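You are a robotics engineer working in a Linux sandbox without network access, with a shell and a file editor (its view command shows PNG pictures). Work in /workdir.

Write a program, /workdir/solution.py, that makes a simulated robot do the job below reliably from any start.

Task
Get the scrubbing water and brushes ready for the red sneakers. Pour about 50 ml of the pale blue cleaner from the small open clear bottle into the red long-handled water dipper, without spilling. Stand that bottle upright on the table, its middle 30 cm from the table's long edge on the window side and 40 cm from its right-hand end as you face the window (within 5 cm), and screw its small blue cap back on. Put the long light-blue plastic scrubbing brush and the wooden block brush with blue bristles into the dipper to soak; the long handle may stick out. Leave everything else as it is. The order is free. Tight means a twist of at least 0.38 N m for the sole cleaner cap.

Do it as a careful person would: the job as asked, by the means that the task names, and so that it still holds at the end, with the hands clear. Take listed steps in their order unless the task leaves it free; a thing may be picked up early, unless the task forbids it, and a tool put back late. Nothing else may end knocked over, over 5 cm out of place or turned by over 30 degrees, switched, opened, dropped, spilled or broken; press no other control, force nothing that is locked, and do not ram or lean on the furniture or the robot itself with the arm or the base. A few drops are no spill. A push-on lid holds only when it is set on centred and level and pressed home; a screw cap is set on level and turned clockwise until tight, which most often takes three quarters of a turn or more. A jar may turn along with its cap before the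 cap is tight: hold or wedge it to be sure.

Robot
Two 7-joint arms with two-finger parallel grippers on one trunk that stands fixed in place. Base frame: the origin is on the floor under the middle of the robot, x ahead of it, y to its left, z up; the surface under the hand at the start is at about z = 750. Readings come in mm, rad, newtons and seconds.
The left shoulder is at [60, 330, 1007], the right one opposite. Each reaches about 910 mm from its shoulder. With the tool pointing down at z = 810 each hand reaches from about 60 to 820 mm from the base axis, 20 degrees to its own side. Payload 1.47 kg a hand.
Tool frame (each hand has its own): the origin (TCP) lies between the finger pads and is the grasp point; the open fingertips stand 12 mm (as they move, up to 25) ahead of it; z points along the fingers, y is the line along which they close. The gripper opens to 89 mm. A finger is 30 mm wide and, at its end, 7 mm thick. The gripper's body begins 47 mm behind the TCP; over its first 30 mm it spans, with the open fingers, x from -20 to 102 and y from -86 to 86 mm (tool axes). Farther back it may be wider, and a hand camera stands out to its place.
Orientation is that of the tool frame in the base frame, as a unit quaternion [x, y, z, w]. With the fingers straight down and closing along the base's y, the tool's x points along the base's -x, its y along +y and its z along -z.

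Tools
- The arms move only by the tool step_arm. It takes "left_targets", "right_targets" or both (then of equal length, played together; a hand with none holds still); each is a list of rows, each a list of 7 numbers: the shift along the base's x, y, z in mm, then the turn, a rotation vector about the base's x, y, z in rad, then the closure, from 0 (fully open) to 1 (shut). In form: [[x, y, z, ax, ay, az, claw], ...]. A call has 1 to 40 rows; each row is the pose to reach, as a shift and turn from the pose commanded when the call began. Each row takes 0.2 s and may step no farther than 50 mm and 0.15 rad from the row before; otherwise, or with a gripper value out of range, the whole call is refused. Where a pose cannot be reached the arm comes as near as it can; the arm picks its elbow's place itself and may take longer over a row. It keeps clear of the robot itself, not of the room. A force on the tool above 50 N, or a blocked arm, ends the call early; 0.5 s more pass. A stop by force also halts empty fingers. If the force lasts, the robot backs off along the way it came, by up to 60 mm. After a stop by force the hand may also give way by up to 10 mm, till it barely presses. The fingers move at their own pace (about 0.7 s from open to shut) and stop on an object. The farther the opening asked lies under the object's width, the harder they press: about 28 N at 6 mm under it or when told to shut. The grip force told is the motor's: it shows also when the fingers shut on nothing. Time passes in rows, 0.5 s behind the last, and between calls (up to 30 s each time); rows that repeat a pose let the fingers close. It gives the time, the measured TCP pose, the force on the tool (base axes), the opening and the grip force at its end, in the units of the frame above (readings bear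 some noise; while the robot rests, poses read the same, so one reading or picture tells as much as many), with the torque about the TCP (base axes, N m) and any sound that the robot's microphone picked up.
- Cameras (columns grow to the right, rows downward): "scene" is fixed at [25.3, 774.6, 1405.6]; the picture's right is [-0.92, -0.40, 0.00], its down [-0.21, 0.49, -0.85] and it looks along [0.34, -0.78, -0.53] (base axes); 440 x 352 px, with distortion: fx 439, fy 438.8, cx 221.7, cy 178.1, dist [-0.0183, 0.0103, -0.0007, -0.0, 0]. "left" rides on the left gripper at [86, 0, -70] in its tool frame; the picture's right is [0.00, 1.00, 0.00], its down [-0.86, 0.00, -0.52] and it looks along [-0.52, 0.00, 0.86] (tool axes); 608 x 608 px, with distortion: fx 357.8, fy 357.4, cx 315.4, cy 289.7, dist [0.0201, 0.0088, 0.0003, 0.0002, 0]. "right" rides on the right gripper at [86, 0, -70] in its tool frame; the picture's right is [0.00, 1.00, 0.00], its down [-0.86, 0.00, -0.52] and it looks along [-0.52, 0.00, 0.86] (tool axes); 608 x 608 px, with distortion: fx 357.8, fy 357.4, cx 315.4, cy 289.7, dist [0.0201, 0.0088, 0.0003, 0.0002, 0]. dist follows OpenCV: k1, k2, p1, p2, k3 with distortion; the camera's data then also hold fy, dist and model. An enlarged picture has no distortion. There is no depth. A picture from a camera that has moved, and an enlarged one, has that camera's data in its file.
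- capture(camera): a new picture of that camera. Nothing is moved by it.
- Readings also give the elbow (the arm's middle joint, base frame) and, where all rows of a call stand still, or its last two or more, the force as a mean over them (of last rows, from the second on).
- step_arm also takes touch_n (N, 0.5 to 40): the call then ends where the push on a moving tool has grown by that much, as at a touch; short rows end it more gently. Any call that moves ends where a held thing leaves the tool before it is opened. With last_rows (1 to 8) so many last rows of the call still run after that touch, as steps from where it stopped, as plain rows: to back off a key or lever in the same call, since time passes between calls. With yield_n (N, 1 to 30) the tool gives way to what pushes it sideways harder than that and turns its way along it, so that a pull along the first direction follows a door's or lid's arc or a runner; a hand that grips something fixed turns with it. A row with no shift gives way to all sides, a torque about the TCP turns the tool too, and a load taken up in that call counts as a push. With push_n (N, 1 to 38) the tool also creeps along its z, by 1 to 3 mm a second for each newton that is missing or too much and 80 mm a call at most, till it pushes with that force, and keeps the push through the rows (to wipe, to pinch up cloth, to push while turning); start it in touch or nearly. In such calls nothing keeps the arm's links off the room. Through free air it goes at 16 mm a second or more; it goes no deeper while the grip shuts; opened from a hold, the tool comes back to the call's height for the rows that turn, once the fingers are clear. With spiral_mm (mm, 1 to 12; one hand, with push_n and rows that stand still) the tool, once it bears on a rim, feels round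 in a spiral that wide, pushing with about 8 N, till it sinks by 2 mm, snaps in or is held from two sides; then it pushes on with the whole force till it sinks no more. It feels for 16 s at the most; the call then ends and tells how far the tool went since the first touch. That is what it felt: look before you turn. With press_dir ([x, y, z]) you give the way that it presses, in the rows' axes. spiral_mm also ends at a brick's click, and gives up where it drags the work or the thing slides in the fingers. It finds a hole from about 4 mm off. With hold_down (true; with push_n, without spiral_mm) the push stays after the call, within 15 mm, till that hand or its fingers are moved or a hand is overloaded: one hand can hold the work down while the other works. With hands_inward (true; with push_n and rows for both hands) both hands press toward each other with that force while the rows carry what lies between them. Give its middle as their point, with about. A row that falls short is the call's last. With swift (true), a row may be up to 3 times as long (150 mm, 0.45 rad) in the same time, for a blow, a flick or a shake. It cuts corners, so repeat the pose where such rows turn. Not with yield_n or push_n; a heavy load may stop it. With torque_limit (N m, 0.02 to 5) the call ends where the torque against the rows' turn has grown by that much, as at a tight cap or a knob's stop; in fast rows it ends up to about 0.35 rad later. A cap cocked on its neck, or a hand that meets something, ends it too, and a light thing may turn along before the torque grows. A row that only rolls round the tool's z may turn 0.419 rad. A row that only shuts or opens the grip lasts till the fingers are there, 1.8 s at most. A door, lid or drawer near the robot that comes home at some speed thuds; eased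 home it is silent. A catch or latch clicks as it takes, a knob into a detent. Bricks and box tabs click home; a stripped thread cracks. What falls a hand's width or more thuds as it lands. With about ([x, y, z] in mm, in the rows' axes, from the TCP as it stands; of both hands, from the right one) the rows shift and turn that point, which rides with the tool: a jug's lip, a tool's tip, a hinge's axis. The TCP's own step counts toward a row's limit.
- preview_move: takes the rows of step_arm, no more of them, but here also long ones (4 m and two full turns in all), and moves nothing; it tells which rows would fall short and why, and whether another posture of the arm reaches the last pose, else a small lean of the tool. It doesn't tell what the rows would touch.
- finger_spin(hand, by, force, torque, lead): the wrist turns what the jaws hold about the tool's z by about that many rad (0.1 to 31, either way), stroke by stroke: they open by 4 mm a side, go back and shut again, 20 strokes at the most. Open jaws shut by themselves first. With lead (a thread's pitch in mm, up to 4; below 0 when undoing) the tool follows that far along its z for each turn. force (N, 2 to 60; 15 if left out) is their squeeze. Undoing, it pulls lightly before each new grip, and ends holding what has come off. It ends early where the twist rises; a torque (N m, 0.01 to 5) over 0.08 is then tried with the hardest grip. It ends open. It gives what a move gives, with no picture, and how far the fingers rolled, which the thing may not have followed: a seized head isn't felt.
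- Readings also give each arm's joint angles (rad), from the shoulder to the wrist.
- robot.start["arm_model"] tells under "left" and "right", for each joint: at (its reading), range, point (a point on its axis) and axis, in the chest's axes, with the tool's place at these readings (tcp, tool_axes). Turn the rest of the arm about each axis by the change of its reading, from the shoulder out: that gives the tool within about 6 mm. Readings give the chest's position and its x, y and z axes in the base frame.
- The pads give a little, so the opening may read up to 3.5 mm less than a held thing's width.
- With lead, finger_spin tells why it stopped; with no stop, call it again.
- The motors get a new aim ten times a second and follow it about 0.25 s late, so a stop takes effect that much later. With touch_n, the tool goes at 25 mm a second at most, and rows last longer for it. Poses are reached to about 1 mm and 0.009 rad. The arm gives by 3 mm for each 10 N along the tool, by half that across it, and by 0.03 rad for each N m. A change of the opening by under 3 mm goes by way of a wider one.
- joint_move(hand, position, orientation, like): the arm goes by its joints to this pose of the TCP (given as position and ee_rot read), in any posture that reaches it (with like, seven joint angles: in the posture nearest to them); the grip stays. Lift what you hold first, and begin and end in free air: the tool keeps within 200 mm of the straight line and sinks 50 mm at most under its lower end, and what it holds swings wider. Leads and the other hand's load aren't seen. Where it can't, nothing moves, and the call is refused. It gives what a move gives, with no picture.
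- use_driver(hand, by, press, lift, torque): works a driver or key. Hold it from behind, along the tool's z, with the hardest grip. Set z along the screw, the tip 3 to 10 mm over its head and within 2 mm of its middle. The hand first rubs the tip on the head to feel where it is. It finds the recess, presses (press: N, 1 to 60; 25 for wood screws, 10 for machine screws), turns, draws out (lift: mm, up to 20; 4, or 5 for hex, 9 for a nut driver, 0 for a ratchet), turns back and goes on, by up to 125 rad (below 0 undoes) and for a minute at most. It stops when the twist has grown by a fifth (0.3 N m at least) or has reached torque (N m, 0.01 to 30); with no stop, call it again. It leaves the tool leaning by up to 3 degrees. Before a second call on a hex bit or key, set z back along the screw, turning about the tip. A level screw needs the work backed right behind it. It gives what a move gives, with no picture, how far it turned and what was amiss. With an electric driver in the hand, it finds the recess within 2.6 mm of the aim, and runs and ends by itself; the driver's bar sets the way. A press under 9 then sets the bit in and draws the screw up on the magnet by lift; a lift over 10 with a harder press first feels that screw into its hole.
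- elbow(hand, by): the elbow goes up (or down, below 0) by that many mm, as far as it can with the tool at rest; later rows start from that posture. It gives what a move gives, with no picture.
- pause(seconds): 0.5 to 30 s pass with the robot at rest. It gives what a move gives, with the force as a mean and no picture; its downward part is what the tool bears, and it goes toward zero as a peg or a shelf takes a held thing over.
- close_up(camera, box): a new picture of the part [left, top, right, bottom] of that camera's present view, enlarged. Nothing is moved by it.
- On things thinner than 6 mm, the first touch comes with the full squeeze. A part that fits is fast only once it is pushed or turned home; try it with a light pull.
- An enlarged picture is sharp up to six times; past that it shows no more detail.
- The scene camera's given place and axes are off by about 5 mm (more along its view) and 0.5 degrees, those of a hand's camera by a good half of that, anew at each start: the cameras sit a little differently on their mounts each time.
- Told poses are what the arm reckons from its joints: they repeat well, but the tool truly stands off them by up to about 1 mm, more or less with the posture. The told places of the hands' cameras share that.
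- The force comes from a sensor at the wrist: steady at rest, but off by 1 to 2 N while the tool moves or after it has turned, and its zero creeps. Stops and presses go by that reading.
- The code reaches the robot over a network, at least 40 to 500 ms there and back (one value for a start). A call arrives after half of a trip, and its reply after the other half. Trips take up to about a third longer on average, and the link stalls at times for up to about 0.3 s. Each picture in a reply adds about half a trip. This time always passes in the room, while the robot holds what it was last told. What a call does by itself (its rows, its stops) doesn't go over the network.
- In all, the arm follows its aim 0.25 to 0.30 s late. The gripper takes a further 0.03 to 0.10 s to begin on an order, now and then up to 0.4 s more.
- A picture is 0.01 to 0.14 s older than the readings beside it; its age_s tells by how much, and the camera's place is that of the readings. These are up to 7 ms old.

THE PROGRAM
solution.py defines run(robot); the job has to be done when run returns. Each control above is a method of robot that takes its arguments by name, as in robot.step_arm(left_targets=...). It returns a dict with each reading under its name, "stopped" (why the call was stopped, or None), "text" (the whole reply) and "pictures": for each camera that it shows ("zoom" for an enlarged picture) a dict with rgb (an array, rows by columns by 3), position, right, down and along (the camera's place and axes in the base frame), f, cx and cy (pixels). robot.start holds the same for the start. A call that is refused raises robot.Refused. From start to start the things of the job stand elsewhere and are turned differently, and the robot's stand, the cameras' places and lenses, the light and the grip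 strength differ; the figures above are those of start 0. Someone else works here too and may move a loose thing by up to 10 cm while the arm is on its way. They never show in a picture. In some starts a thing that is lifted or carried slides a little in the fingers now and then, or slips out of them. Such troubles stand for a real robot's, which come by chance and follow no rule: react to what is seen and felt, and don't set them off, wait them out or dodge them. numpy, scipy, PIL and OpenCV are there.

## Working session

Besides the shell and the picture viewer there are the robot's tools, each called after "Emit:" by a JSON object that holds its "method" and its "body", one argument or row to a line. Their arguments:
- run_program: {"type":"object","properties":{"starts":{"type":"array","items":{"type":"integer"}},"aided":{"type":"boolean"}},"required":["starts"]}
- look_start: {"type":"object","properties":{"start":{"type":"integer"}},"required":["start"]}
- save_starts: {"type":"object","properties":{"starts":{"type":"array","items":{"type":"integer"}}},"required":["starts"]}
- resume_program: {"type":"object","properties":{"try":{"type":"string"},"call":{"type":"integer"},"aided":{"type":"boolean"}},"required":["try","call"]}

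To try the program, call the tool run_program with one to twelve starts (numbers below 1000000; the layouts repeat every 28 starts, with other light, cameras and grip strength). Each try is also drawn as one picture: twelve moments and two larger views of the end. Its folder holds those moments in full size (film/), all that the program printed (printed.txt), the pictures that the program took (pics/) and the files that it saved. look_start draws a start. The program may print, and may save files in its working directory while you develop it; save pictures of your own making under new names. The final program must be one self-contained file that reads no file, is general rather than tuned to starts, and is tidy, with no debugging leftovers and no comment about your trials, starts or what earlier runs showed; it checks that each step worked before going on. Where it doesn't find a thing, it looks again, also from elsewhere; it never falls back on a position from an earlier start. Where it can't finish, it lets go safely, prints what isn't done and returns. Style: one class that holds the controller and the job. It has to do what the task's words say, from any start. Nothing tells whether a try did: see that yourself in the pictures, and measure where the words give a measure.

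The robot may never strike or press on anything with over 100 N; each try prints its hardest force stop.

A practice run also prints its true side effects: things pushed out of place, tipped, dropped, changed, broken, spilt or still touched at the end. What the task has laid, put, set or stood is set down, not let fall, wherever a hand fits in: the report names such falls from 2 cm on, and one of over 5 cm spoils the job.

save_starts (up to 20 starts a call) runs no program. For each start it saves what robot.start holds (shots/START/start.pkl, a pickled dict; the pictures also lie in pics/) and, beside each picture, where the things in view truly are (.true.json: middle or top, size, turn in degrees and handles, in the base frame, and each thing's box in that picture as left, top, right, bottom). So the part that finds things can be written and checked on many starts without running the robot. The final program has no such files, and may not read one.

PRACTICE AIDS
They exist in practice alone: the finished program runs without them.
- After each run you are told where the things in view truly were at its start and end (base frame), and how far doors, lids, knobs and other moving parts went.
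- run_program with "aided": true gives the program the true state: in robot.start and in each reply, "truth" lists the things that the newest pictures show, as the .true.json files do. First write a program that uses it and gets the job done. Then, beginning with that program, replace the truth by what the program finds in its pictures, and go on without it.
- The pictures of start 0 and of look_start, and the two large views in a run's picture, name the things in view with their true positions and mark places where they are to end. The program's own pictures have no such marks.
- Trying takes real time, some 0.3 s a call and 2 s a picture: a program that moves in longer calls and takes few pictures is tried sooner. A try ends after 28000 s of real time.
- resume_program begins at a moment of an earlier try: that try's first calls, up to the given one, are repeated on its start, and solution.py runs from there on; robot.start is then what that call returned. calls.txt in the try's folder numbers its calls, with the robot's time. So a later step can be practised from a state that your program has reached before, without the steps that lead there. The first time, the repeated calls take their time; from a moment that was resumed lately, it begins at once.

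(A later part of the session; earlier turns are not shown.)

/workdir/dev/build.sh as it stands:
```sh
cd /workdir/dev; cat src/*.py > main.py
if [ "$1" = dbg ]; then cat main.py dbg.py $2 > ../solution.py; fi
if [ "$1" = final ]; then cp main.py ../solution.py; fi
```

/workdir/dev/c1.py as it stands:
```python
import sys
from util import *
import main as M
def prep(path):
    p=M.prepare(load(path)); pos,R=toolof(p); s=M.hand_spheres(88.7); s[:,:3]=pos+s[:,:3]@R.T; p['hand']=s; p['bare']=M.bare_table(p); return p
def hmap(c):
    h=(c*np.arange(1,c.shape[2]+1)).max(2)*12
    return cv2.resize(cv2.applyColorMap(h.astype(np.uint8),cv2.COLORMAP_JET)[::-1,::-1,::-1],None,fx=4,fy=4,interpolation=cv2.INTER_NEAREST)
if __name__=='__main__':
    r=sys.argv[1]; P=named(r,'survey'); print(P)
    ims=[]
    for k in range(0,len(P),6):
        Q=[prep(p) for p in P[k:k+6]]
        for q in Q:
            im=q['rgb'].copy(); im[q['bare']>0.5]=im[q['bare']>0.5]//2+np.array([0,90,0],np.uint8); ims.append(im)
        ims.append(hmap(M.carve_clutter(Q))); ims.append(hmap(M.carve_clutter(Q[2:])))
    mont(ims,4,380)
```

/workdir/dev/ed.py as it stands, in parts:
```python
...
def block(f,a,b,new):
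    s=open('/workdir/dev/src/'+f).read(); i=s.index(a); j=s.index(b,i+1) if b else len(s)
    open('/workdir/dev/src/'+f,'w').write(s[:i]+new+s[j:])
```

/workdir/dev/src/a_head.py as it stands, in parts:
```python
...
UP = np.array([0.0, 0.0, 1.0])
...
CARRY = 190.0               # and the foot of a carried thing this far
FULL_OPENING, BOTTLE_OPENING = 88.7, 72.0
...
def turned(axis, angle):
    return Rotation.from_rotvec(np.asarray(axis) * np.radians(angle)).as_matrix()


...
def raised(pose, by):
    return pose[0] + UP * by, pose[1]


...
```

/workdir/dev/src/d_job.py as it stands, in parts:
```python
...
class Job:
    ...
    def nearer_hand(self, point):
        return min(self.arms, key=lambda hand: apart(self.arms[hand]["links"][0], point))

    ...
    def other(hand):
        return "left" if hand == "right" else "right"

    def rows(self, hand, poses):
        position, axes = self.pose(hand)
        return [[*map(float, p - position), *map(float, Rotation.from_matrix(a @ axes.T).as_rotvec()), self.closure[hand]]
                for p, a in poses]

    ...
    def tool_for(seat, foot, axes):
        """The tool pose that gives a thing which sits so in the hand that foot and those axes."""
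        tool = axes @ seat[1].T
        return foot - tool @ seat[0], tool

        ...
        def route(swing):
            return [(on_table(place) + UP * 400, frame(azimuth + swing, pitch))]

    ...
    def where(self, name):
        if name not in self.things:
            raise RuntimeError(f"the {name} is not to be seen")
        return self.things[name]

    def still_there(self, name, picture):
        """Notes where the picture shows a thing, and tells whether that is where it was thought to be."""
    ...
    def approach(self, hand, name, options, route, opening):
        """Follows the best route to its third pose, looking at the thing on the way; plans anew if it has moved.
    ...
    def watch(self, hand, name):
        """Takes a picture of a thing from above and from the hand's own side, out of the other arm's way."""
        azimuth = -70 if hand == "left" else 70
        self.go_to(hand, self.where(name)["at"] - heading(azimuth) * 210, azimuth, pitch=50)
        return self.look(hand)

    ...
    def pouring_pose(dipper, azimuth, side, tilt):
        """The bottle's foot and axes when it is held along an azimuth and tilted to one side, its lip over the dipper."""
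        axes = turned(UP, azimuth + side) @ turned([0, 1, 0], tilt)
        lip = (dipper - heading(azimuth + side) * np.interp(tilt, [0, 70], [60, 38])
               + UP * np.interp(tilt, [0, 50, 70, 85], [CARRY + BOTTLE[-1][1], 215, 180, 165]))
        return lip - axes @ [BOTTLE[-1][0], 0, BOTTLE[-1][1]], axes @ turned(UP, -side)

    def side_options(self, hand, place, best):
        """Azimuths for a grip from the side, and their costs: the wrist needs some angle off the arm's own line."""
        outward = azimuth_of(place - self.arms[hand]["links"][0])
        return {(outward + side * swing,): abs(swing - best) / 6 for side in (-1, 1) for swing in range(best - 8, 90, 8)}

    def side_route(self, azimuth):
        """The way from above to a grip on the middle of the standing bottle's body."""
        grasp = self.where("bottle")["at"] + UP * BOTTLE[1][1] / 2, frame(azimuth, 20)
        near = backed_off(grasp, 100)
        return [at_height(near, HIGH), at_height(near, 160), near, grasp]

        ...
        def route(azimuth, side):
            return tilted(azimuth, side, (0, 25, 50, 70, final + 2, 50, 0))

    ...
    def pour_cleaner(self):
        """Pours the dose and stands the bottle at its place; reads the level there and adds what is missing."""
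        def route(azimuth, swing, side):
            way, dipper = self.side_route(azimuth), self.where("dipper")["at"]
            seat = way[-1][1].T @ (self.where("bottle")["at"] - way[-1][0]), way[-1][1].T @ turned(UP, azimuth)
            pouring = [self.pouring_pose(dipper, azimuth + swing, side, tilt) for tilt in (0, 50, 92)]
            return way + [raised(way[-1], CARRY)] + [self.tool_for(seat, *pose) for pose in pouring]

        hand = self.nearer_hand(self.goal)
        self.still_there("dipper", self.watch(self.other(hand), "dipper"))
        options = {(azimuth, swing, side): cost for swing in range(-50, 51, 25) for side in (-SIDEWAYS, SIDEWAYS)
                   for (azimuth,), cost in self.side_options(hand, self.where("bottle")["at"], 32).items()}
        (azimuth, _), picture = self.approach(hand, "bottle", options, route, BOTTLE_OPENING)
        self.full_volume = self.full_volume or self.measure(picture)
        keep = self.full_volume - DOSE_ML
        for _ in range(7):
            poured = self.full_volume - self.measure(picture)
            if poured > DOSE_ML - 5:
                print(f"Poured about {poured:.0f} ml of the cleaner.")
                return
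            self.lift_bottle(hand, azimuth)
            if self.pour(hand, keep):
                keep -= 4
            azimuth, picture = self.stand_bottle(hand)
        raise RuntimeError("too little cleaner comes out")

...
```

```bash
cd /workdir/dev; sed -n 420,740p src_029/d_job.py; cat fake.py; cat dbg.py
```

```text
        return self.where("bottle")["at"] + UP * (CAP_SEAT + 75), frame(azimuth, 90)

    def turn_cap_over(self, hand):
        """Rights a cap that lies hollow side up, by two quarter turns between which it stands on its edge."""
        def holding(azimuth, pitch, height, middle):
            axes = frame(azimuth, pitch)
            return self.where("cap")["at"] + UP * height - axes @ middle, axes

        def quarters(azimuth):
            return [(holding(azimuth, 30, before, middle), holding(azimuth, 120, after, middle))
                    for before, after, middle in ((7, 15, (-9, 0, 22)), (15, 7, (1.5, 0, 24)))]

        def route(azimuth):
            start, end = quarters(azimuth)[0]
            return [at_height(start, HIGH), start, end, at_height(end, HIGH)]

        azimuth, = self.choose(hand, {(azimuth,): 0 for azimuth in range(0, 360, 15)}, route, 52, without="cap")
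        for start, end in quarters(azimuth):
            self.move(hand, raised(start, 8), stride=25)
            self.move(hand, start, stride=2, touch_n=5)
            self.take(hand, "cap", (26, 33), start)
            self.move(hand, raised(start, 15), raised(end, 15))
            self.set_down(hand, end)
            self.let_go(hand, 35)
        self.rise(hand)

    def pick_cap(self, hand, facing):
        """Picks up the cap, pinching it from two sides first so that it sits on the tool's axis."""
        height = 1.5 + fingertip_lead(SIZE["cap"][1])

        def route(azimuth, swing):
            first, second = ((self.where("cap")["at"] + UP * height, frame(a, 90)) for a in (azimuth + swing, azimuth))
            return [at_height(first, HIGH), at_height(first, 170), at_height(first, 75), first, second,
                    raised(second, CARRY), *(self.over_bottle(facing + turn) for turn in (90, 0, -90))]

        options = {(azimuth, swing): 0 if swing else 15 for azimuth in range(-150, 151, 15) for swing in (-90, 0, 90)}
        for _ in range(3):
            (azimuth, swing), _ = self.approach(hand, "cap", options, route, 52)
            if not self.where("cap")["hollow"]:
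                break
            self.turn_cap_over(hand)
        else:
            raise RuntimeError("the cap stays hollow side up")
        first, second, lifted = route(azimuth, swing)[3:6]
        self.reach_down(hand, first)
        self.grip(hand, SIZE["cap"][1] - 3)
        pinched = self.pose(hand)[0]
        self.grip(hand, 46)
        self.move(hand, (pinched, second[1]), turn=8)
        position, ahead = self.pose(hand)[0], heading(azimuth)
        foot = on_table(position + ahead * ((pinched - position) @ ahead))
        self.take(hand, "cap", (26, 33), (foot, turned(UP, azimuth)))
        self.cap_rest = self.pose(hand)
        self.check_seat(hand)
        self.move(hand, lifted, stride=30)

    def centre_on_bottle(self, hand, facing):
        """Finds the bottle's axis from two looks a quarter turn apart, between which the camera's error turns along."""
        for _ in range(4):
            sightings = []
            for turn in (90, 0):
                self.move(hand, self.over_bottle(facing + turn))
                if not self.still_there("bottle", self.look(hand)):
                    break
                sightings.append(self.where("bottle")["at"])
            else:
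                first, second = sightings
                self.things["bottle"] = {"at": (first + second + np.cross(UP, first - second)) / 2}
                return
        raise RuntimeError("the bottle does not stay in one place")

    def feel_rim(self, hand):
        """Presses the held cap on the rim and lifts it again; gives the way to the neck, from where the cap bore."""
        edge, readings = self.held_pose(hand)[0] - self.pose(hand)[0], []
        for lift in (-5, 0, 0, 7, 0, 0):
            self.step(hand, self.rows(hand, [raised(self.pose(hand), lift)] * 2))
            readings.append([self.state[f"{hand}_ft_force"], self.state[f"{hand}_ft_torque"]])
        force, torque = np.mean(readings[:3], axis=0) - np.mean(readings[3:], axis=0)
        return heading(azimuth_of(np.cross(UP, 1000 * torque - np.cross(edge, force))))

    def seat_cap(self, hand, facing):
        """Sets the held cap level on the neck; while it lands on the rim, lifts it and aims nearer to the neck."""
        def seated():
            return self.tool_for(self.load[hand]["seat"], aim, turned(UP, facing))

        aim = self.where("bottle")["at"] + UP * CAP_SEAT
        self.check_seat(hand)
        self.move(hand, raised(seated(), 16), stride=15)
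        for _ in range(14):
            self.move(hand, raised(seated(), 11))
            if not self.move(hand, raised(seated(), -5), stride=1.5, touch_n=3):
                raise RuntimeError("the cap does not meet the bottle")
            self.check_seat(hand)
            if self.held_pose(hand)[0][2] < aim[2] + 3.5:
                self.load[hand]["rest"], self.cap_turn = self.pose(hand), 0.0
                return
            aim = aim + 0.8 * self.feel_rim(hand)
        raise RuntimeError("the cap does not go over the neck")

    def hold_bottle(self, hand):
        """Grips the standing bottle from the side, camera below, under the other hand; gives its azimuth."""
        def route(azimuth):
            grasp = foot + UP * 74 - heading(azimuth) * 8, frame(azimuth, 27, camera_below=True)
            return [at_height(backed_off(grasp, 120), HIGH), backed_off(grasp, 120), backed_off(grasp, 10), grasp]

        foot = self.where("bottle")["at"]
        azimuth, = self.choose(hand, self.side_options(hand, foot, 22), route, BOTTLE_OPENING, without="bottle")
        self.grip(hand, BOTTLE_OPENING)
        for pose, stride in zip(route(azimuth)[1:], (45, 15, 4)):
            self.move(hand, pose, stride=stride)
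        self.take(hand, "bottle", (39, 48), (foot, np.eye(3)))
        return azimuth

    def twist_cap(self, hand, start, end, **options):
        """Turns the cap on the neck to an azimuth, from a new grip at another if the hand is open; tells of a stop."""
        if not self.load[hand]:
            place = self.where("bottle")["at"] + UP * (CAP_SEAT + 23 - min(self.cap_turn, 360) / 90)
            self.move(hand, (place, self.pose(hand)[1]), stride=10)
            self.move(hand, (place, frame(start, 90)), turn=8)
            self.take(hand, "cap", (26, 33), (place, np.eye(3)))
        position, axes = self.pose(hand)
        stopped = self.move(hand, (position, frame(end, 90)), turn=4.5, **options)
        self.cap_turn -= np.degrees(Rotation.from_matrix(self.pose(hand)[1] @ axes.T).as_rotvec()[2])
        return stopped

    def screw_cap(self, hand, azimuth):
        """Turns the cap clockwise until it resists twice running; tells whether that was far enough to be home."""
        stops = 0
        while stops < 2:
            if self.cap_turn > 1080:
                raise RuntimeError("the cap does not get tight")
            limit = TIGHT_NM + (0.1 if self.cap_turn < 600 else 0.02)
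            stops = stops + 1 if self.twist_cap(hand, azimuth + 45, azimuth - 45, push_n=4, torque_limit=limit) else 0
            self.let_go(hand, 42)
        return self.cap_turn > 220

    def unscrew_cap(self, hand, azimuth):
        """Takes off a cap that has jammed askew, so that it can be laid down and picked up anew."""
        while self.cap_turn > -30:
            self.let_go(hand, 42)
            self.twist_cap(hand, azimuth - 45, azimuth + 45)
        self.move(hand, raised(self.pose(hand), 20), stride=3, touch_n=10)
        self.load[hand]["rest"] = self.cap_rest

    def close_bottle(self):
        """Sets the cap on the bottle and screws it tight while the other hand holds the bottle."""
        hand = self.nearer_hand(self.goal)
        holder = self.other(hand)
        picture = self.watch(hand, "bottle")
        self.still_there("bottle", picture)
        facing = azimuth_of(self.where("bottle")["at"] - self.arms[holder]["links"][0]) + 22
        if shows_capped(picture, self.where("bottle")["foot"]):
            self.choose(hand, {(facing,): 0}, lambda a: [at_height(self.over_bottle(a + turn), HIGH) for turn in (90, 0, -90)], 50)
            self.grip(hand, 50)
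            self.centre_on_bottle(hand, facing)
        else:
            self.pick_cap(hand, facing)
            self.centre_on_bottle(hand, facing)
            self.seat_cap(hand, facing)
        azimuth = self.hold_bottle(holder)
        home = self.screw_cap(hand, azimuth)
        if not home:
            self.unscrew_cap(hand, azimuth)
        self.move(hand, raised(self.pose(hand), 70), stride=20)
        self.let_go(holder, BOTTLE_OPENING)
        self.move(holder, backed_off(self.pose(holder), 120), stride=20)
        self.rise(hand)
        self.rest(holder)
        if not home:
            raise RuntimeError("the cap jammed askew")
        picture = self.watch(hand, "bottle")
        self.still_there("bottle", picture)
        if not shows_capped(picture, self.where("bottle")["foot"]):
            raise RuntimeError("the cap is not on the bottle")
        self.things.pop("cap", None)
        print(f"The cap is tight after {self.cap_turn:.0f} degrees.")

    # ------------------------------------------------------------ the brushes

    def look_into_dipper(self, hand):
        """A picture of the dipper from straight above."""
        azimuth = azimuth_of(self.where("dipper")["at"] - self.arms[hand]["links"][0])
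        for _ in range(3):
            self.go_to(hand, self.where("dipper")["at"] - heading(azimuth) * 70, azimuth, CAMERA_DOWN)
            picture = self.look(hand)
            if self.still_there("dipper", picture):
                break
        return picture

    def bring_to_dipper(self, hand, options, way, opening):
        """Carries a brush to where the dipper shows past it, checks that, and lays it in along way(*option)."""
        def route(*option):
            poses = way(*option)
            azimuth = azimuth_of(poses[0][1][:, 1]) + 90
            lookout = self.where("dipper")["at"] - heading(azimuth) * 50 + UP * 260, frame(azimuth, 85)
            return [lookout, at_height(poses[0], HIGH), *poses]

        for _ in range(4):
            option = self.choose(hand, options, route, opening, without="dipper")
            if self.still_there("dipper", self.look(hand)):
                break
        above, *poses = way(*option)
        self.move(hand, at_height(above, HIGH), above, stride=30)
        self.move(hand, *poses, stride=5, touch_n=3)
        self.let_go(hand, opening)
        self.move(hand, raised(self.pose(hand), 60), stride=12)
        self.rise(hand)

    def lay_block_brush(self, hand):
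        """Grips the block brush across its sides and floats it on the water."""
        def route(flip, pitch, shift, lean):
            brush = self.where("block brush")
            along = heading(brush["azimuth"])
            axes = turned(along, lean) @ frame(brush["azimuth"] + flip, pitch)
            grasp = brush["at"] + along * shift + UP * (16 + abs(lean) / 4) - axes[:, 2] * 12, axes
            return [at_height(grasp, HIGH), at_height(grasp, 190), at_height(grasp, 110), grasp, at_height(grasp, 260)]

        def way(azimuth):
            foot = self.where("dipper")["at"] + heading(azimuth + 90) * 10 + UP * (WATER - 9)
            dip = turned([0, 1, 0], max(75 - option[1], 0))
            floating = self.tool_for(self.load[hand]["seat"], foot, turned(UP, azimuth) @ dip)
            return [raised(floating, 90), floating]

        options = {(flip, pitch, shift, lean): abs(pitch - 90) / 3 + abs(shift) / 4 + abs(lean)
                   for flip in (0, 180) for pitch in range(45, 106, 15)
                   for shift in (-35, -20, 0, 20) for lean in (-14, 0, 14)}
        option, _ = self.approach(hand, "block brush", options, route, 56)
        *_, grasp, lifted = route(*option)
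        self.reach_down(hand, grasp)
        brush = self.things.pop("block brush")
        self.take(hand, "block brush", (24, 48), (brush["at"], grasp[1] @ frame(0, option[1]).T))
        self.move(hand, lifted, stride=30)
        outward = azimuth_of(self.where("dipper")["at"] - self.arms[hand]["links"][0])
        options = {(outward + swing,): abs(swing) / 10 for swing in range(-30, 31, 15)}
        self.bring_to_dipper(hand, options, way, self.load[hand]["width"] + 10)

    def lay_long_brush(self, hand):
        """Grips the long brush by its shaft and leans it head down in the dipper, nudging the block aside."""
        def route(pitch, back):
            brush = self.where("long brush")
            axes, lookout = frame(brush["azimuth"], pitch), (brush["at"], frame(brush["azimuth"], 70))
            tips = brush["at"] - heading(brush["azimuth"]) * back + UP * (1.5 + 15 * abs(np.cos(np.radians(pitch))))
            grasp = tips - axes[:, 2] * fingertip_lead(22), axes
            return [*(at_height(lookout, height) for height in (HIGH, 220, 160)), raised(grasp, 45), grasp,
                    at_height(grasp, 260)]

        def way(azimuth):
            dipper, axes = self.where("dipper")["at"], turned(UP, azimuth)
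            side = -1 if block_offset @ axes[:, 1] > 0 else 1
            return [self.tool_for(self.load[hand]["seat"], dipper + axes @ tip, axes @ turned([0, 1, 0], 52))
                    for tip in ((8, 30 * side, 135), (8, 30 * side, 35), (32, 16 * side, 12))]

        options = {(pitch, back): abs(pitch - 70) / 3 + abs(back - 20) / 4
                   for pitch in range(50, 91, 10) for back in range(5, 51, 15)}
        option, _ = self.approach(hand, "long brush", options, route, 46)
        *_, grasp, lifted = route(*option)
        self.reach_down(hand, grasp)
        brush = self.things.pop("long brush")
        tip = brush["at"] + heading(brush["azimuth"]) * SIZE["long brush"][0] / 2
        self.take(hand, "long brush", (8, 30), (tip, turned(UP, brush["azimuth"])))
        self.move(hand, lifted, stride=30)
        dipper = self.where("dipper")["at"]
        block = self.things.get("block brush") or {"at": dipper, "azimuth": azimuth_of(dipper - self.arms[hand]["links"][0])}
        block_offset = block["at"] - dipper
        options = {(block["azimuth"] + flip + swing,): abs(swing) / 3 for flip in (0, 180) for swing in range(-45, 46, 15)}
        self.bring_to_dipper(hand, options, way, 36)

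    def soak(self, name):
        """Lays a brush into the dipper unless it shows there, and checks that it then does."""
        def soaking(name):
            return see_soaking(picture, name, self.where("dipper")["at"])

        hand = self.nearer_hand(self.things.get(name, self.where("dipper"))["at"])
        self.rest(self.other(hand))
        picture = self.look_into_dipper(hand)
        if soaking("block brush"):
            self.things["block brush"] = soaking("block brush")
        if not soaking(name):
            {"block brush": self.lay_block_brush, "long brush": self.lay_long_brush}[name](hand)
            picture = self.look_into_dipper(hand)
        if not soaking(name):
            raise RuntimeError(f"the {name} does not show in the dipper")
        print(f"The {name} is in the dipper.")

    # ------------------------------------------------------------ the whole job

    def clear_hands(self):
        for hand in sorted(self.arms, key=lambda hand: -self.pose(hand)[0][2]):
            for _ in range(3):
                with contextlib.suppress(RuntimeError, self.robot.Refused):
                    self.clear_hand(hand)
                    break

    def attempt(self, step, needs):
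        """Tries a step; after a mishap clears the hands, surveys the table and tries again. Tells whether it worked."""
        for count in range(5):
            try:
                if count or self.goal is None:
                    self.survey(needs)
                step()
                return True
            except (RuntimeError, self.robot.Refused) as mishap:
                print(f"Mishap: {mishap}.")
                self.clear_hands()
        return False

    def run(self):
        plan = [("pouring the cleaner", self.pour_cleaner, list(SEE)),
                ("screwing the cap on", self.close_bottle, ["bottle", "cap"]),
                ("soaking the block brush", lambda: self.soak("block brush"), ["dipper", "block brush"]),
                ("soaking the long brush", lambda: self.soak("long brush"), ["dipper", "long brush"]),
                ("standing the bottle at its place", self.place_bottle, ["bottle"])]
        undone = [title for title, step, needs in plan if not self.attempt(step, needs)]
        self.clear_hands()
        print(f"Not done: {'; '.join(undone)}." if undone else "The job is done.")


def run(robot):
    Job(robot).run()
# kinematic stand-in for the robot: perfect moves, truth for vision; tests planning only
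import sys,time; from util import *; import importlib; M=importlib.import_module(os.environ.get('M','main'))
from scipy.spatial.transform import Rotation as Rot
np.set_printoptions(precision=1,suppress=True)
class Fake:
    class Refused(Exception): pass
    def __init__(s,k): s.start=start(k); s.s=dict(s.start,stopped=None); s.arms={h:M.read_arm(s.start,h) for h in('left','right')}; s.w=44
    def set(s,h,p,R,q=None):
        q,e=M.arm_reach(s.arms[h],p[None],R[None],np.array([s.s[h+'_joint angles'] if q is None else q]),8)
        if e[0]>0.01: print('   MISS',h,p,q)
        s.s={**s.s,h+'_position':p,h+'_ee_rot':Rot.from_matrix(R).as_quat(),h+'_joint angles':q[0]}
    def joint_move(s,hand,position,orientation,like): s.set(hand,np.array(position),Rot.from_quat(orientation).as_matrix(),like); return s.s
    def step_arm(s,**k):
        h='left' if 'left_targets' in k else 'right'; p=np.array(s.s[h+'_position']); R=Rot.from_quat(s.s[h+'_ee_rot']).as_matrix(); rows=k[h+'_targets']; assert len(rows)<=40
        if 'touch_n' in k: rows=rows[:-4]
        for r in rows: s.set(h,p+r[:3],Rot.from_rotvec(r[3:6]).as_matrix()@R); s.s[h+'_width']=max(88.7*(1-r[6]),s.w)
        return dict(s.s,stopped='asked' if 'touch_n' in k or 'torque_limit' in k else None)
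    def preview_move(s,**k): return {'text':'every row is in reach'}
from c1 import hmap; ims=[]
for r in runs(sys.argv[1]):
    k=int(r.split('start')[1]); F=Fake(k%28); J=M.Job(F); L=pics(r)
    if r<'025' and M.__name__=='main': L=[L[i] for i in (0,2,3,1,4,5)]
    def look(h):
        p=M.prepare(load(L.pop(0))); pos,R=toolof(p); s=M.hand_spheres(88.7); s[:,:3]=pos+s[:,:3]@R.T; p['hand']=s; return p
    J.look=look
    J.survey(['bottle']); print('\n'+r[9:],*[np.round(t['at'][:2]-off(r)).astype(int) for t in J.things.values()],np.round(J.goal[:2]-off(r)).astype(int),end=''); ims.append(hmap(J.clutter)); J.look=lambda h:None
    J.things.setdefault('block brush',{'at':M.on_table(off(r)+[295,120]),'azimuth':90})
    ch=J.choose; rr=M.rate_routes; last=[]
    def rate(*a): o=rr(*a); last[:]=[o[0].copy()]; return o
    M.rate_routes=rate
    def choose(h,o,route,*a,**kw):
        c=ch(h,o,route,*a,**kw); n=route.__qualname__.split('.')[1]
        if len(o)>3 and any(w in n for w in sys.argv[2:] or ['']): print(' ',n[:7],*np.round(c).astype(int),'c%d'%last[0][list(o).index(c)],np.round(J.state[h+'_joint angles'],1),end='')
        return c
    def still(n,p): J.things[n].setdefault('foot',J.things[n]['at']); return True
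    J.choose=choose; J.still_there=still; J.check_seat=lambda h:0; V=[100,100,50]; J.measure=lambda p:V.pop(0); tk=J.take
    def take(h,n,w,p): F.w=sum(w)/2; tk(h,n,w,p)
    C=[0,1]; M.shows_capped=lambda *a:C.pop(0)
    J.take=take; J.seat_cap=lambda *a:setattr(J,'cap_turn',200); J.reach_down=lambda h,g:J.move(h,g)
    J.things['cap']['hollow']=False; J.pour_cleaner(); J.close_bottle(); J.lay_block_brush('left'); J.lay_long_brush('left')
    M.rate_routes=rr

mont(ims,4,380)


# ---- development only
import json as _json, time as _time, traceback as _tb
_N={'sole cleaner bottle':'bottle','sole cleaner cap':'cap','red water dipper':'dipper','blue scrubbing brush':'long','blue-bristled block brush':'block'}
_LOG=open('trace.txt','w'); _T={}; _PICS=[]
def _log(*a): _LOG.write(' '.join(str(x) for x in a)+'\n'); _LOG.flush()
def _r(v,n=1): return np.round(np.asarray(v,float),n).tolist()
class _Spy:
    def __init__(s,r): s.r=r; s.start=dict(r.start); s.Refused=r.Refused; s.n=0; s.note(r.start)
    def note(s,o):
        for t in o.get('truth',[]):
            k=_N.get(t['name'],t['name']); p=_T.get(k)
            if 'centre' in t and (k in _N.values() or p) and (not p or np.abs(np.subtract(t['centre'],p['centre'])).max()>(0.5 if k in _N.values() else 3) or t.get('tilt')!=p.get('tilt')): _log('      TRUE',k,t['centre'],'yaw',t.get('yaw'),'tilt',t.get('tilt'),t.get('foot_top_z'))
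            _T[k]=t
    def __getattr__(s,name):
        def f(**k):
            import sys
            who=[fr.name for fr in _tb.extract_stack() if fr.name not in('f','g','run','step','<lambda>')][-3:]
            try: o=getattr(s.r,name)(**k)
            except s.r.Refused as e: _log('REFUSED',name,who,e); raise
            s.n+=1
            h=k.get('hand') or k.get('camera') or ('left' if 'left_targets' in k else 'right')
            extra=[l for l in o['text'].split('\n') if l.strip() and not l.startswith(('left_','right_','chest','t:','left joints','right joints','stopped'))]
            if name in('capture','close_up'):
                _log(s.n,'pic',len(_PICS),h,'/'.join(who)); s.note(o); _PICS.append({k:v for k,v in _T.items() if k in _N.values()})
            elif name=='preview_move': _log(s.n,'preview',o['text'][:200].replace('\n',' '))
            else: _log(s.n,o['t'],'/'.join(who),h[0],o[h+'_position'],'F',o[h+'_ft_force'],'T',o[h+'_ft_torque'],'w',o[h+'_width'],o[h+'_finger_force'],'q',_r(o[h+'_joint angles']),('STOP '+o['stopped'][:110]) if o['stopped'] else '',str(extra)[:300] if extra else '')
            return o
        return f
def _wrap(name,show,obj=None):
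    f=getattr(obj,name) if obj else globals()[name]
    def g(*a,**k):
        t=_time.process_time(); o=f(*a,**k); _log('    ',name,show(o,*a),'(%.1fs)'%(_time.process_time()-t)); return o
    setattr(obj,name,g) if obj else globals().__setitem__(name,g)
def _th(t): return t and {k:_r(v,2 if k=='share' else 1) for k,v in t.items()}
_wrap('see_slide',lambda o,*a:(a[1],_r(o[0]),_r(o[1],2)))
_wrap('see_level',lambda o,*a:o)
_wrap('rate_routes',lambda o,*a:(_r(np.sort(o[0])[:4]),_r(o[1][o[0].argmin()])))
_wrap('choose',lambda o,*a:_r(o),Job)
_wrap('still_there',lambda o,s,n,*a:(n,o,_th(s.things.get(n))),Job)
_wrap('survey',lambda o,s,*a:({n:_th(t) for n,t in s.things.items()},s.goal is not None and _r(s.goal)),Job)
_wrap('centre_on_bottle',lambda o,s,*a:_th(s.things['bottle']),Job)
_wrap('see_soaking',lambda o,*a:(a[1],_th(o)))
_wrap('feel_rim',lambda o,s,*a:_r(o,2),Job)
_print=print
def print(*a): _log('  PRINT',*a); _print(*a)
_run=run
def run(robot):
    try: _run(_Spy(robot))
    except Exception: _log(_tb.format_exc()); print(_tb.format_exc()[-300:])
    _json.dump(_PICS,open('log.json','w'))
```

```bash
cd /workdir/dev; cat src_029/*.py > ../solution.py; cat ed.py; cat c4.py; sed -i 's/(azimuth, _), picture = self.approach(hand, "bottle", options, route/(azimuth, *_), picture = self.approach(hand, "bottle", options, route/' src/d_job.py
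python3 - <<'E'
s=open('fake.py').read()
s=s.replace("        if 'touch_n' in k: rows=rows[:-4]","        if k.get('touch_n')==8: k.pop('touch_n')\n        if 'touch_n' in k: rows=rows[:-4]")
open('fake.py','w').write(s)
E
sh build.sh; time python3 fake.py 029 pour 2>&1 | cut -c1-260
```

```text
def sub(f,*pairs):
    s=open('/workdir/dev/src/'+f).read()
    for a,b in zip(pairs[::2],pairs[1::2]):
        assert s.count(a)==1,(s.count(a),a); s=s.replace(a,b)
    open('/workdir/dev/src/'+f,'w').write(s)
def block(f,a,b,new):
    s=open('/workdir/dev/src/'+f).read(); i=s.index(a); j=s.index(b,i+1) if b else len(s)
    open('/workdir/dev/src/'+f,'w').write(s[:i]+new+s[j:])
from util import *
import re,ast
import sys
for r in runs(sys.argv[1]):
    S=[];Lv=[]
    for l in open(f'/workdir/runs/{r}/trace.txt'):
        if "see_slide ('bottle'" in l: S.append(ast.literal_eval(l[l.index('('):l.rindex(' (')])[1])
        if 'see_level' in l and 'None' not in l: Lv.append(float(l.split()[1])); S.append(None)
    print(r[4:].ljust(9),Lv,' '.join('|' if s is None else '%.1f'%s[4] for s in S))

14 [ 733 -138] [ 521 -230] [407  16] [387 198] [296 121] [ 658 -214]  pour_cl 57 0 -78 c22 [-0.4  0.1  0.3  2.1  1.5  1.  -2. ]  pour 147 -78 c7 [ 0.2  0.3  0.1  2.   0.8  1.8 -2.5]Poured about 50 ml of the cleaner.
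The cap is tight after 335 degrees.

103 [ 633 -157] [ 522 -231] [408  16] [388 197] [297 122] [ 660 -215]  pour_cl -6 -50 78 c26 [ 0.2 -0.5  0.3  2.6 -1.7  0.5  2.1]  pour -66 78 c2 [ 1.2  0.5  0.2  1.6 -0.7  2.1  2.6]Poured about 50 ml of the cleaner.
The cap is tight after 335 degrees.

105 [ 609 -103] [ 521 -231] [409  18] [388 199] [294 120] [ 658 -217]  pour_cl 85 50 -78 c59 [-0.1  0.1  0.   2.   1.3  1.4 -2.1]  pour 155 -78 c6 [ 0.3  0.4  0.1  1.8  0.8  1.9 -2.4]Poured about 50 ml of the cleaner.
The cap is tight after 335 degrees.

112 [ 638 -108] [ 522 -227] [411  16] [388 198] [299 119] [ 654 -214]  pour_cl 53 50 78 c40 [ 1.9 -0.8 -1.6  1.9 -2.7 -0.4  1.7]   MISS right [ 615.2 -138.4  808.7] [[ 2.1 -1.5 -1.9  1.8 -3.1 -0.1  1.4]]
   MISS right [ 626.5 -123.3  801.8] [[ 2.2 -1.5 -1.9  1.8 -3.1 -0.1  1.4]]
   MISS right [ 637.8 -108.3  795. ] [[ 2.3 -1.6 -1.9  1.7 -3.1 -0.1  1.4]]
   MISS right [ 637.8 -108.3  795. ] [[ 2.3 -1.6 -1.9  1.7 -3.1 -0.1  1.4]]
   MISS right [ 637.8 -108.3  806.9] [[ 2.3 -1.5 -1.9  1.7 -3.1 -0.1  1.5]]
   MISS right [ 637.8 -108.3  818.8] [[ 2.3 -1.5 -1.9  1.7 -3.1 -0.1  1.5]]
   MISS right [ 637.8 -108.3  830.6] [[ 2.3 -1.5 -1.9  1.8 -3.1 -0.1  1.5]]
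   MISS right [ 637.8 -108.3  842.5] [[ 2.3 -1.4 -1.9  1.8 -3.1 -0.1  1.6]]
   MISS right [ 637.8 -108.3  854.4] [[ 2.2 -1.4 -1.9  1.8 -3.1 -0.1  1.6]]
   MISS right [ 637.8 -108.3  866.2] [[ 2.2 -1.3 -1.9  1.8 -3.1 -0.1  1.6]]
   MISS right [614.1 -94.5 985. ] [[ 2.2 -0.9 -1.7  1.9 -3.1 -0.1  2. ]]
   MISS right [590.3 -80.6 985. ] [[ 2.1 -0.8 -1.7  2.1 -3.1  0.1  2.2]]
   MISS right [566.6 -66.7 985. ] [[ 2.1 -0.6 -1.6  2.2 -3.1  0.2  2.4]]
   MISS right [542.8 -52.8 985. ] [[ 2.  -0.4 -1.5  2.3 -3.1  0.3  2.7]]
  pour 3 -39 c19 [ 1.5 -0.1 -0.2  2.4 -1.5  1.1  2.3]Poured about 50 ml of the cleaner.
The cap is tight after 343 degrees.

113 [ 560 -138] [ 520 -231] [408  15] [389 198] [296 122] [ 655 -217]  pour_cl 79 -25 -78 c22 [-0.1 -0.1 -0.2  2.3  1.2  1.4 -2.1]  pour 149 -78 c3 [ 0.2  0.3  0.1  1.9  0.8  1.8 -2.5]Poured about 50 ml of the cleaner.
The cap is tight after 335 degrees.

114 [ 641 -135] [ 520 -231] [409  15] [387 197] [296 121] [ 655 -218]  pour_cl 55 50 78 c26 [ 2.  -0.9 -1.6  1.9 -2.8 -0.4  1.8]   MISS right [641.1 -84.5 795. ] [[ 2.3 -1.6 -1.9  1.7 -3.1 -0.1  1.4]]
   MISS right [641.1 -84.5 795. ] [[ 2.3 -1.6 -1.9  1.7 -3.1 -0.1  1.4]]
   MISS right [591.4 -54.6 985. ] [[ 2.2 -0.9 -1.7  2.  -3.1  0.1  2.2]]
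   MISS right [566.6 -39.7 985. ] [[ 2.2 -0.7 -1.7  2.1 -3.1  0.2  2.4]]
   MISS right [541.7 -24.8 985. ] [[ 2.1 -0.5 -1.6  2.2 -3.1  0.3  2.6]]
   MISS right [516.8  -9.8 985. ] [[ 2.  -0.2 -1.4  2.3 -3.1  0.3  2.8]]
  pour 15 -39 c17 [ 1.7 -0.1 -0.4  2.4 -1.7  1.   2.3]Poured about 50 ml of the cleaner.
The cap is tight after 335 degrees.

115 [ 622 -152] [ 521 -230] [409  14] [389 195] [296 118] [ 662 -215]  pour_cl 0 -50 78 c39 [ 0.3 -0.5  0.3  2.6 -1.7  0.5  2.1]  pour -70 78 c2 [ 1.3  0.7  0.1  1.3 -0.7  2.2  2.5]Poured about 50 ml of the cleaner.
The cap is tight after 335 degrees.

116 [ 639 -115] [ 520 -231] [410  16] [388 195] [298 120] [ 654 -219]  pour_cl 57 50 78 c43 [ 2.  -0.9 -1.6  1.8 -2.8 -0.4  1.8]   MISS right [589.4 -39.  985. ] [[ 2.3 -0.9 -1.7  2.  -3.1  0.   2.2]]
   MISS right [564.9 -25.8 985. ] [[ 2.2 -0.7 -1.7  2.1 -3.1  0.2  2.3]]
   MISS right [540.3 -12.6 985. ] [[ 2.2 -0.5 -1.6  2.2 -3.1  0.3  2.6]]
   MISS right [515.8   0.6 985. ] [[ 2.1 -0.3 -1.5  2.3 -3.1  0.3  2.8]]
  pour 17 -39 c16 [ 1.7 -0.1 -0.4  2.5 -1.7  1.   2.3]Poured about 50 ml of the cleaner.
The cap is tight after 335 degrees.

117 [ 636 -122] [ 519 -231] [410  16] [390 200] [295 124] [ 665 -224]  pour_cl 56 50 78 c28 [ 2.  -0.9 -1.6  1.9 -2.8 -0.4  1.8]   MISS right [635.7 -72.4 795. ] [[ 2.4 -1.6 -1.9  1.7 -3.1 -0.1  1.4]]
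   MISS right [635.7 -72.4 795. ] [[ 2.4 -1.6 -1.9  1.7 -3.1 -0.1  1.4]]
   MISS right [598.5 -55.9 985. ] [[ 2.2 -0.8 -1.7  2.  -3.1  0.1  2.3]]
   MISS right [579.9 -47.7 985. ] [[ 2.2 -0.6 -1.7  2.1 -3.1  0.2  2.5]]
   MISS right [561.3 -39.4 985. ] [[ 2.2 -0.3 -1.7  2.2 -3.1  0.3  2.8]]
  pour -34 39 c20 [ 1.8  0.4 -0.4  1.9 -0.9  1.6  2.3]Poured about 50 ml of the cleaner.
The cap is tight after 335 degrees.

118 [ 624 -141] [ 522 -228] [409  16] [391 197] [298 118] [ 662 -215]  pour_cl 71 50 -78 c5 [-0.2 -0.  -0.2  2.2  1.3  1.4 -2.1]  pour 121 -78 c3 [ 0.  -0.1  0.1  2.5  1.   1.6 -2.4]Poured about 50 ml of the cleaner.
The cap is tight after 335 degrees.
real	1m30.086s
user	1m28.980s
sys	0m0.583s
```

```bash
cd /workdir/dev; python3 - <<'E'
from ed import *
block('d_job.py','        def route(azimuth, swing, side):','        self.full_volume = self.full_volume or','''        def route(azimuth, swing):
            way, dipper = self.side_route(azimuth), self.where("dipper")["at"]
            seat = way[-1][1].T @ (self.where("bottle")["at"] - way[-1][0]), way[-1][1].T @ turned(UP, azimuth)
            pouring = [self.pouring_pose(dipper, azimuth + swing, 0, tilt) for tilt in (0, 50, 92)]
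            return way + [raised(way[-1], CARRY)] + [self.tool_for(seat, *pose) for pose in pouring]

        hand = self.nearer_hand(self.goal)
        self.still_there("dipper", self.watch(self.other(hand), "dipper"))
        options = {(azimuth, swing): cost + abs(swing) / 100 for swing in (-50, -25, 0, 25, 50)
                   for (azimuth,), cost in self.side_options(hand, self.where("bottle")["at"], 32).items()}
        (azimuth, _), picture = self.approach(hand, "bottle", options, route, BOTTLE_OPENING)
''')
E
sh build.sh; sed -n 283,352p src/d_job.py; (python3 fake.py 029 pour stand 2>&1 | cut -c1-260 | grep -v -e '^The cap' -e '^$') & (python3 fake.py 024 pour stand 2>&1 | cut -c1-260| grep -v -e '^The cap' -e '^$' > /tmp/b); wait; cat /tmp/b
```

```text
    # ------------------------------------------------------------ the cleaner

    @staticmethod
    def pouring_pose(dipper, azimuth, side, tilt):
        """The bottle's foot and axes when it is held along an azimuth and tilted to one side, its lip over the dipper."""
        axes = turned(UP, azimuth + side) @ turned([0, 1, 0], tilt)
        lip = (dipper - heading(azimuth + side) * np.interp(tilt, [0, 70], [60, 38])
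               + UP * np.interp(tilt, [0, 50, 70, 85], [CARRY + BOTTLE[-1][1], 215, 180, 165]))
        return lip - axes @ [BOTTLE[-1][0], 0, BOTTLE[-1][1]], axes @ turned(UP, -side)

    def side_options(self, hand, place, best):
        """Azimuths for a grip from the side, and their costs: the wrist needs some angle off the arm's own line."""
        outward = azimuth_of(place - self.arms[hand]["links"][0])
        return {(outward + side * swing,): abs(swing - best) / 6 for side in (-1, 1) for swing in range(best - 8, 90, 8)}

    def side_route(self, azimuth):
        """The way from above to a grip on the middle of the standing bottle's body."""
        grasp = self.where("bottle")["at"] + UP * BOTTLE[1][1] / 2, frame(azimuth, 20)
        near = backed_off(grasp, 100)
        return [at_height(near, HIGH), at_height(near, 160), near, grasp]

    def measure(self, picture):
        level = see_level(picture, self.where("bottle")["foot"])
        if level is None:
            raise RuntimeError("the cleaner's level does not show")
        return bottle_volume(level)

    def lift_bottle(self, hand, azimuth):
        grasp = self.side_route(azimuth)[-1]
        self.move(hand, grasp, stride=20)
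        position, axes = self.pose(hand)
        self.take(hand, "bottle", (39, 48), (on_table(position), axes @ grasp[1].T @ turned(UP, azimuth)))
        self.check_seat(hand)
        self.move(hand, raised(grasp, CARRY), stride=12)

    def pour(self, hand, keep):
        """Tilts the held bottle over the dipper until it keeps that many millilitres.

        Tells whether it did: a bottle that has slid far in the fingers needs a new grip first.
        """
        def tilted(azimuth, side, tilts):
            dipper, seat = self.where("dipper")["at"], self.load[hand]["seat"]
            return [self.tool_for(seat, *self.pouring_pose(dipper, azimuth, side, tilt)) for tilt in tilts]

        def route(azimuth, side):
            return tilted(azimuth, side, (0, 25, 50, 70, final + 2, 50, 0))

        final, present = tilt_to_keep(keep), azimuth_of(self.pose(hand)[1][:, 2])
        dry = tilt_to_keep(self.full_volume) - 14
        options = {(present + swing, side): abs(swing) / 100 + (SIDEWAYS - abs(side)) / 4
                   for swing in range(-90, 91, 10) for side in np.linspace(-SIDEWAYS, SIDEWAYS, 5)}
        for _ in range(4):
            if self.check_seat(hand) > 20:
                return False
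            option = self.choose(hand, options, route, SIZE["bottle"][1], without="bottle")
            if self.check_seat(hand) > 20:
                return False
            if self.still_there("dipper", self.look(self.other(hand))):
                self.move(hand, *tilted(*option, np.linspace(0, dry, 14)))
                if self.still_there("dipper", self.look(self.other(hand))):
                    break
                self.move(hand, raised(self.pose(hand), 60))
        else:
            raise RuntimeError("the dipper does not stay in one place")
        self.move(hand, *tilted(*option, [*np.linspace(dry, final, 18), *[final] * 18, *np.linspace(final - 3, 0, 15)]))
        return True

    def stand_bottle(self, hand):
        """Stands the held bottle at its place and backs off; gives the hand's azimuth and a picture of the bottle."""
14 [ 733 -138] [ 521 -230] [407  16] [387 198] [296 121] [ 658 -214]  pour_cl 49 50 c0 [ 0.1 -0.  -0.1  2.2  1.6  0.8 -2.1]  pour 129 -39 c0 [ 0.2  0.1  0.   2.2  1.   1.7 -2.4]  stand_b 44 c2 [ 0.2  0.  -0.1  2.3  1.9  0.7 -2.3]Poured about 50 ml of the clean
103 [ 633 -157] [ 522 -231] [408  16] [388 197] [297 122] [ 660 -215]  pour_cl 58 50 c1 [ 0.2 -0.3 -0.3  2.4  1.4  1.  -2.1]  pour 148 -78 c4 [ 0.2  0.3  0.1  2.   0.8  1.8 -2.5]  stand_b 44 c2 [ 0.1  0.  -0.1  2.3  1.9  0.7 -2.3]Poured about 50 ml of the clea
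105 [ 609 -103] [ 521 -231] [409  18] [388 199] [294 120] [ 658 -217]  pour_cl 69 25 c1 [ 0.3 -0.2 -0.3  2.4  1.4  1.  -2.1]  pour 149 -78 c4 [ 0.3  0.3  0.1  1.9  0.9  1.8 -2.4]  stand_b 49 c2 [ 0.2  0.  -0.1  2.3  1.9  0.7 -2.3]Poured about 50 ml of the clea
112 [ 638 -108] [ 522 -227] [411  16] [388 198] [299 119] [ 654 -214]  pour_cl 69 25 c3 [ 0.   0.1 -0.1  2.1  1.4  1.2 -2.1]  pour 129 -39 c0 [ 0.1  0.3  0.1  2.   1.   1.7 -2.4]  stand_b 43 c1 [ 0.1  0.1 -0.   2.2  1.9  0.7 -2.3]Poured about 50 ml of the clea
113 [ 560 -138] [ 520 -231] [408  15] [389 198] [296 122] [ 655 -217]  pour_cl 79 25 c2 [-0.1 -0.1 -0.2  2.3  1.2  1.4 -2.1]  pour 149 -78 c3 [ 0.2  0.3  0.1  1.9  0.8  1.8 -2.5]  stand_b 44 c3 [ 0.1 -0.  -0.1  2.3  1.9  0.7 -2.3]Poured about 50 ml of the clea
114 [ 641 -135] [ 520 -231] [409  15] [387 197] [296 121] [ 655 -218]  pour_cl 55 50 c1 [ 0.2 -0.1 -0.1  2.3  1.6  0.8 -2.1]  pour 145 -78 c5 [ 0.3  0.4  0.1  1.8  0.9  1.8 -2.4]  stand_b 47 c1 [ 0.1  0.2 -0.   2.1  1.9  0.7 -2.3]Poured about 50 ml of the clea
115 [ 622 -152] [ 521 -230] [409  14] [389 195] [296 118] [ 662 -215]  pour_cl 64 50 c1 [ 0.2 -0.2 -0.3  2.4  1.4  1.  -2.1]  pour 154 -78 c2 [ 0.3  0.4  0.1  1.8  0.8  1.9 -2.4]  stand_b 49 c2 [ 0.2  0.1 -0.1  2.3  1.9  0.7 -2.3]Poured about 50 ml of the clea
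116 [ 639 -115] [ 520 -231] [410  16] [388 195] [298 120] [ 654 -219]  pour_cl 73 25 c3 [ 0.1  0.1 -0.1  2.   1.4  1.2 -2. ]  pour 123 -39 c0 [ 0.2  0.2  0.1  2.1  1.1  1.5 -2.3]  stand_b 47 c1 [ 0.1  0.2 -0.   2.1  1.9  0.7 -2.3]Poured about 50 ml of the clea
117 [ 636 -122] [ 519 -231] [410  16] [390 200] [295 124] [ 665 -224]  pour_cl 64 50 c1 [ 0.1 -0.  -0.1  2.2  1.5  1.  -2. ]  pour 154 -78 c7 [ 0.3  0.6  0.1  1.5  0.8  1.9 -2.4]  stand_b 46 c4 [ 0.1  0.2 -0.   2.1  1.9  0.7 -2.3]Poured about 50 ml of the clea
118 [ 624 -141] [ 522 -228] [409  16] [391 197] [298 118] [ 662 -215]  pour_cl 63 25 c1 [-0.2 -0.2 -0.2  2.3  1.3  1.3 -2.1]  pour 143 -78 c2 [ 0.1  0.2  0.1  2.1  0.8  1.8 -2.5]  stand_b 47 c1 [-0.1  0.  -0.1  2.3  1.7  0.9 -2.3]Poured about 50 ml of the clea
100 [ 716 -106] [ 519 -231] [407  15] [388 198] [295 120] [ 657 -218]  pour_cl 60 50 c15 [ 0.1  0.  -0.1  2.1  1.5  1.  -2. ]  pour 150 -78 c4 [ 0.2  0.3  0.1  1.9  0.8  1.9 -2.5]  stand_b 44 c2 [ 0.1  0.  -0.1  2.3  1.9  0.7 -2.3]Poured about 50 ml of the cle
101 [ 607 -159] [ 519 -231] [407  15] [387 197] [295 121] [ 660 -217]  pour_cl 67 25 c1 [-0.1 -0.2 -0.2  2.3  1.3  1.3 -2.1]  pour 147 -78 c4 [ 0.2  0.3  0.1  2.   0.8  1.8 -2.5]  stand_b 44 c3 [ 0.1  0.  -0.1  2.3  1.9  0.7 -2.3]Poured about 50 ml of the clea
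102 [ 701 -156] [ 519 -226] [407  17] [389 198] [298 122] [ 661 -222]  pour_cl 47 50 c3 [ 0.1 -0.  -0.1  2.2  1.6  0.8 -2.1]  pour 127 -39 c0 [ 0.1  0.3  0.1  2.   1.   1.7 -2.4]  stand_b 42 c1 [ 0.1  0.2 -0.   2.1  1.9  0.7 -2.3]Poured about 50 ml of the clea
103 [ 631 -155] [ 522 -231] [408  16] [388 197] [297 123] [ 660 -215]  pour_cl 58 50 c1 [ 0.2 -0.3 -0.3  2.4  1.4  1.  -2.1]  pour 148 -78 c4 [ 0.2  0.3  0.1  2.   0.8  1.8 -2.5]  stand_b 44 c2 [ 0.1  0.  -0.1  2.3  1.9  0.7 -2.3]Poured about 50 ml of the clea
104 [ 707 -140] [ 518 -231] [406  16] [388 200] [295 124] [ 654 -213]  pour_cl 50 50 c0 [ 0.4 -0.1 -0.4  2.3  1.6  0.8 -2.1]  pour 130 -39 c0 [ 0.2  0.1  0.   2.2  1.   1.7 -2.4]  stand_b 52 c1 [ 0.1  0.  -0.2  2.3  1.7  0.9 -2.3]Poured about 50 ml of the clea
105 [ 606 -103] [ 521 -232] [408  17] [388 198] [294 120] [ 659 -216]  pour_cl 69 25 c1 [ 0.3 -0.2 -0.3  2.4  1.4  1.  -2.1]  pour 149 -78 c3 [ 0.3  0.3  0.1  1.9  0.9  1.8 -2.4]  stand_b 49 c6 [ 0.2  0.  -0.1  2.3  1.9  0.7 -2.3]Poured about 50 ml of the clea
106 [ 658 -153] [ 518 -228] [408  15] [388 195] [295 117] [ 652 -212]  pour_cl 52 50 c0 [-0.1 -0.1 -0.1  2.2  1.5  1.  -2.1]  pour 62 -78 c2 [ 0.6 -0.6  0.2  2.8  2.4  0.5 -2.5]  stand_b 47 c0 [ 0.2  0.2 -0.4  2.2  1.8  0.9 -2.2]Poured about 50 ml of the clean
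   MISS left [ 390.2    2.8 1060. ] [[0.6 0.9 0.2 0.5 0.1 2.6 0.3]]
107 [ 679 -142] [ 521 -230] [408  13] [391 196] [303 121] [ 659 -215]  pour_cl 54 50 c0 [-0.  -0.1 -0.2  2.3  1.5  1.  -2.1]  pour 144 -78 c2 [ 0.1  0.2  0.1  2.1  0.8  1.9 -2.5]  stand_b 47 c1 [-0.1  0.  -0.1  2.3  1.7  0.9 -2.3]Poured about 50 ml of the clea
108 [ 728 -140] [ 519 -233] [405  15] [386 198] [294 121] [ 661 -223]  pour_cl 49 50 c0 [ 0.3 -0.1 -0.3  2.2  1.6  0.8 -2.1]  pour 129 -39 c0 [ 0.2  0.1  0.   2.2  1.   1.7 -2.4]  stand_b 43 c2 [ 0.2  0.  -0.2  2.3  1.9  0.7 -2.3]Poured about 50 ml of the clea
109 [ 619 -151] [ 521 -229] [408  15] [388 198] [292 117] [ 645 -222]  pour_cl 56 50 c0 [ 0.   0.  -0.1  2.2  1.5  1.  -2. ]  pour 146 -78 c4 [ 0.2  0.6  0.1  1.5  0.8  1.9 -2.4]  stand_b 42 c0 [ 0.   0.3 -0.   2.   1.9  0.7 -2.3]Poured about 50 ml of the clea
   MISS left [ 466.8   56.2 1060. ] [[ 0.9  0.9 -0.4  0.6 -0.2  2.4 -0.8]]
110 [ 724 -140] [ 520 -230] [408  14] [389 196] [298 119] [ 656 -220]  pour_cl 49 50 c0 [ 0.4 -0.1 -0.4  2.2  1.6  0.8 -2.1]  pour 89 39 c0 [ 0.2 -0.2  0.   2.5  1.5  1.1 -2.3]  stand_b 43 c2 [ 0.6 -0.  -0.6  2.3  1.9  0.7 -2.3]Poured about 50 ml of the cleane
111 [ 592 -134] [ 519 -231] [406  15] [389 198] [298 121] [ 660 -216]  pour_cl 70 50 c1 [-0.1 -0.2 -0.2  2.4  1.3  1.3 -2.1]  pour 150 -78 c3 [ 0.2  0.3  0.1  1.9  0.8  1.9 -2.5]  stand_b 44 c2 [ 0.1  0.  -0.1  2.3  1.9  0.7 -2.3]Poured about 50 ml of the clea
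```

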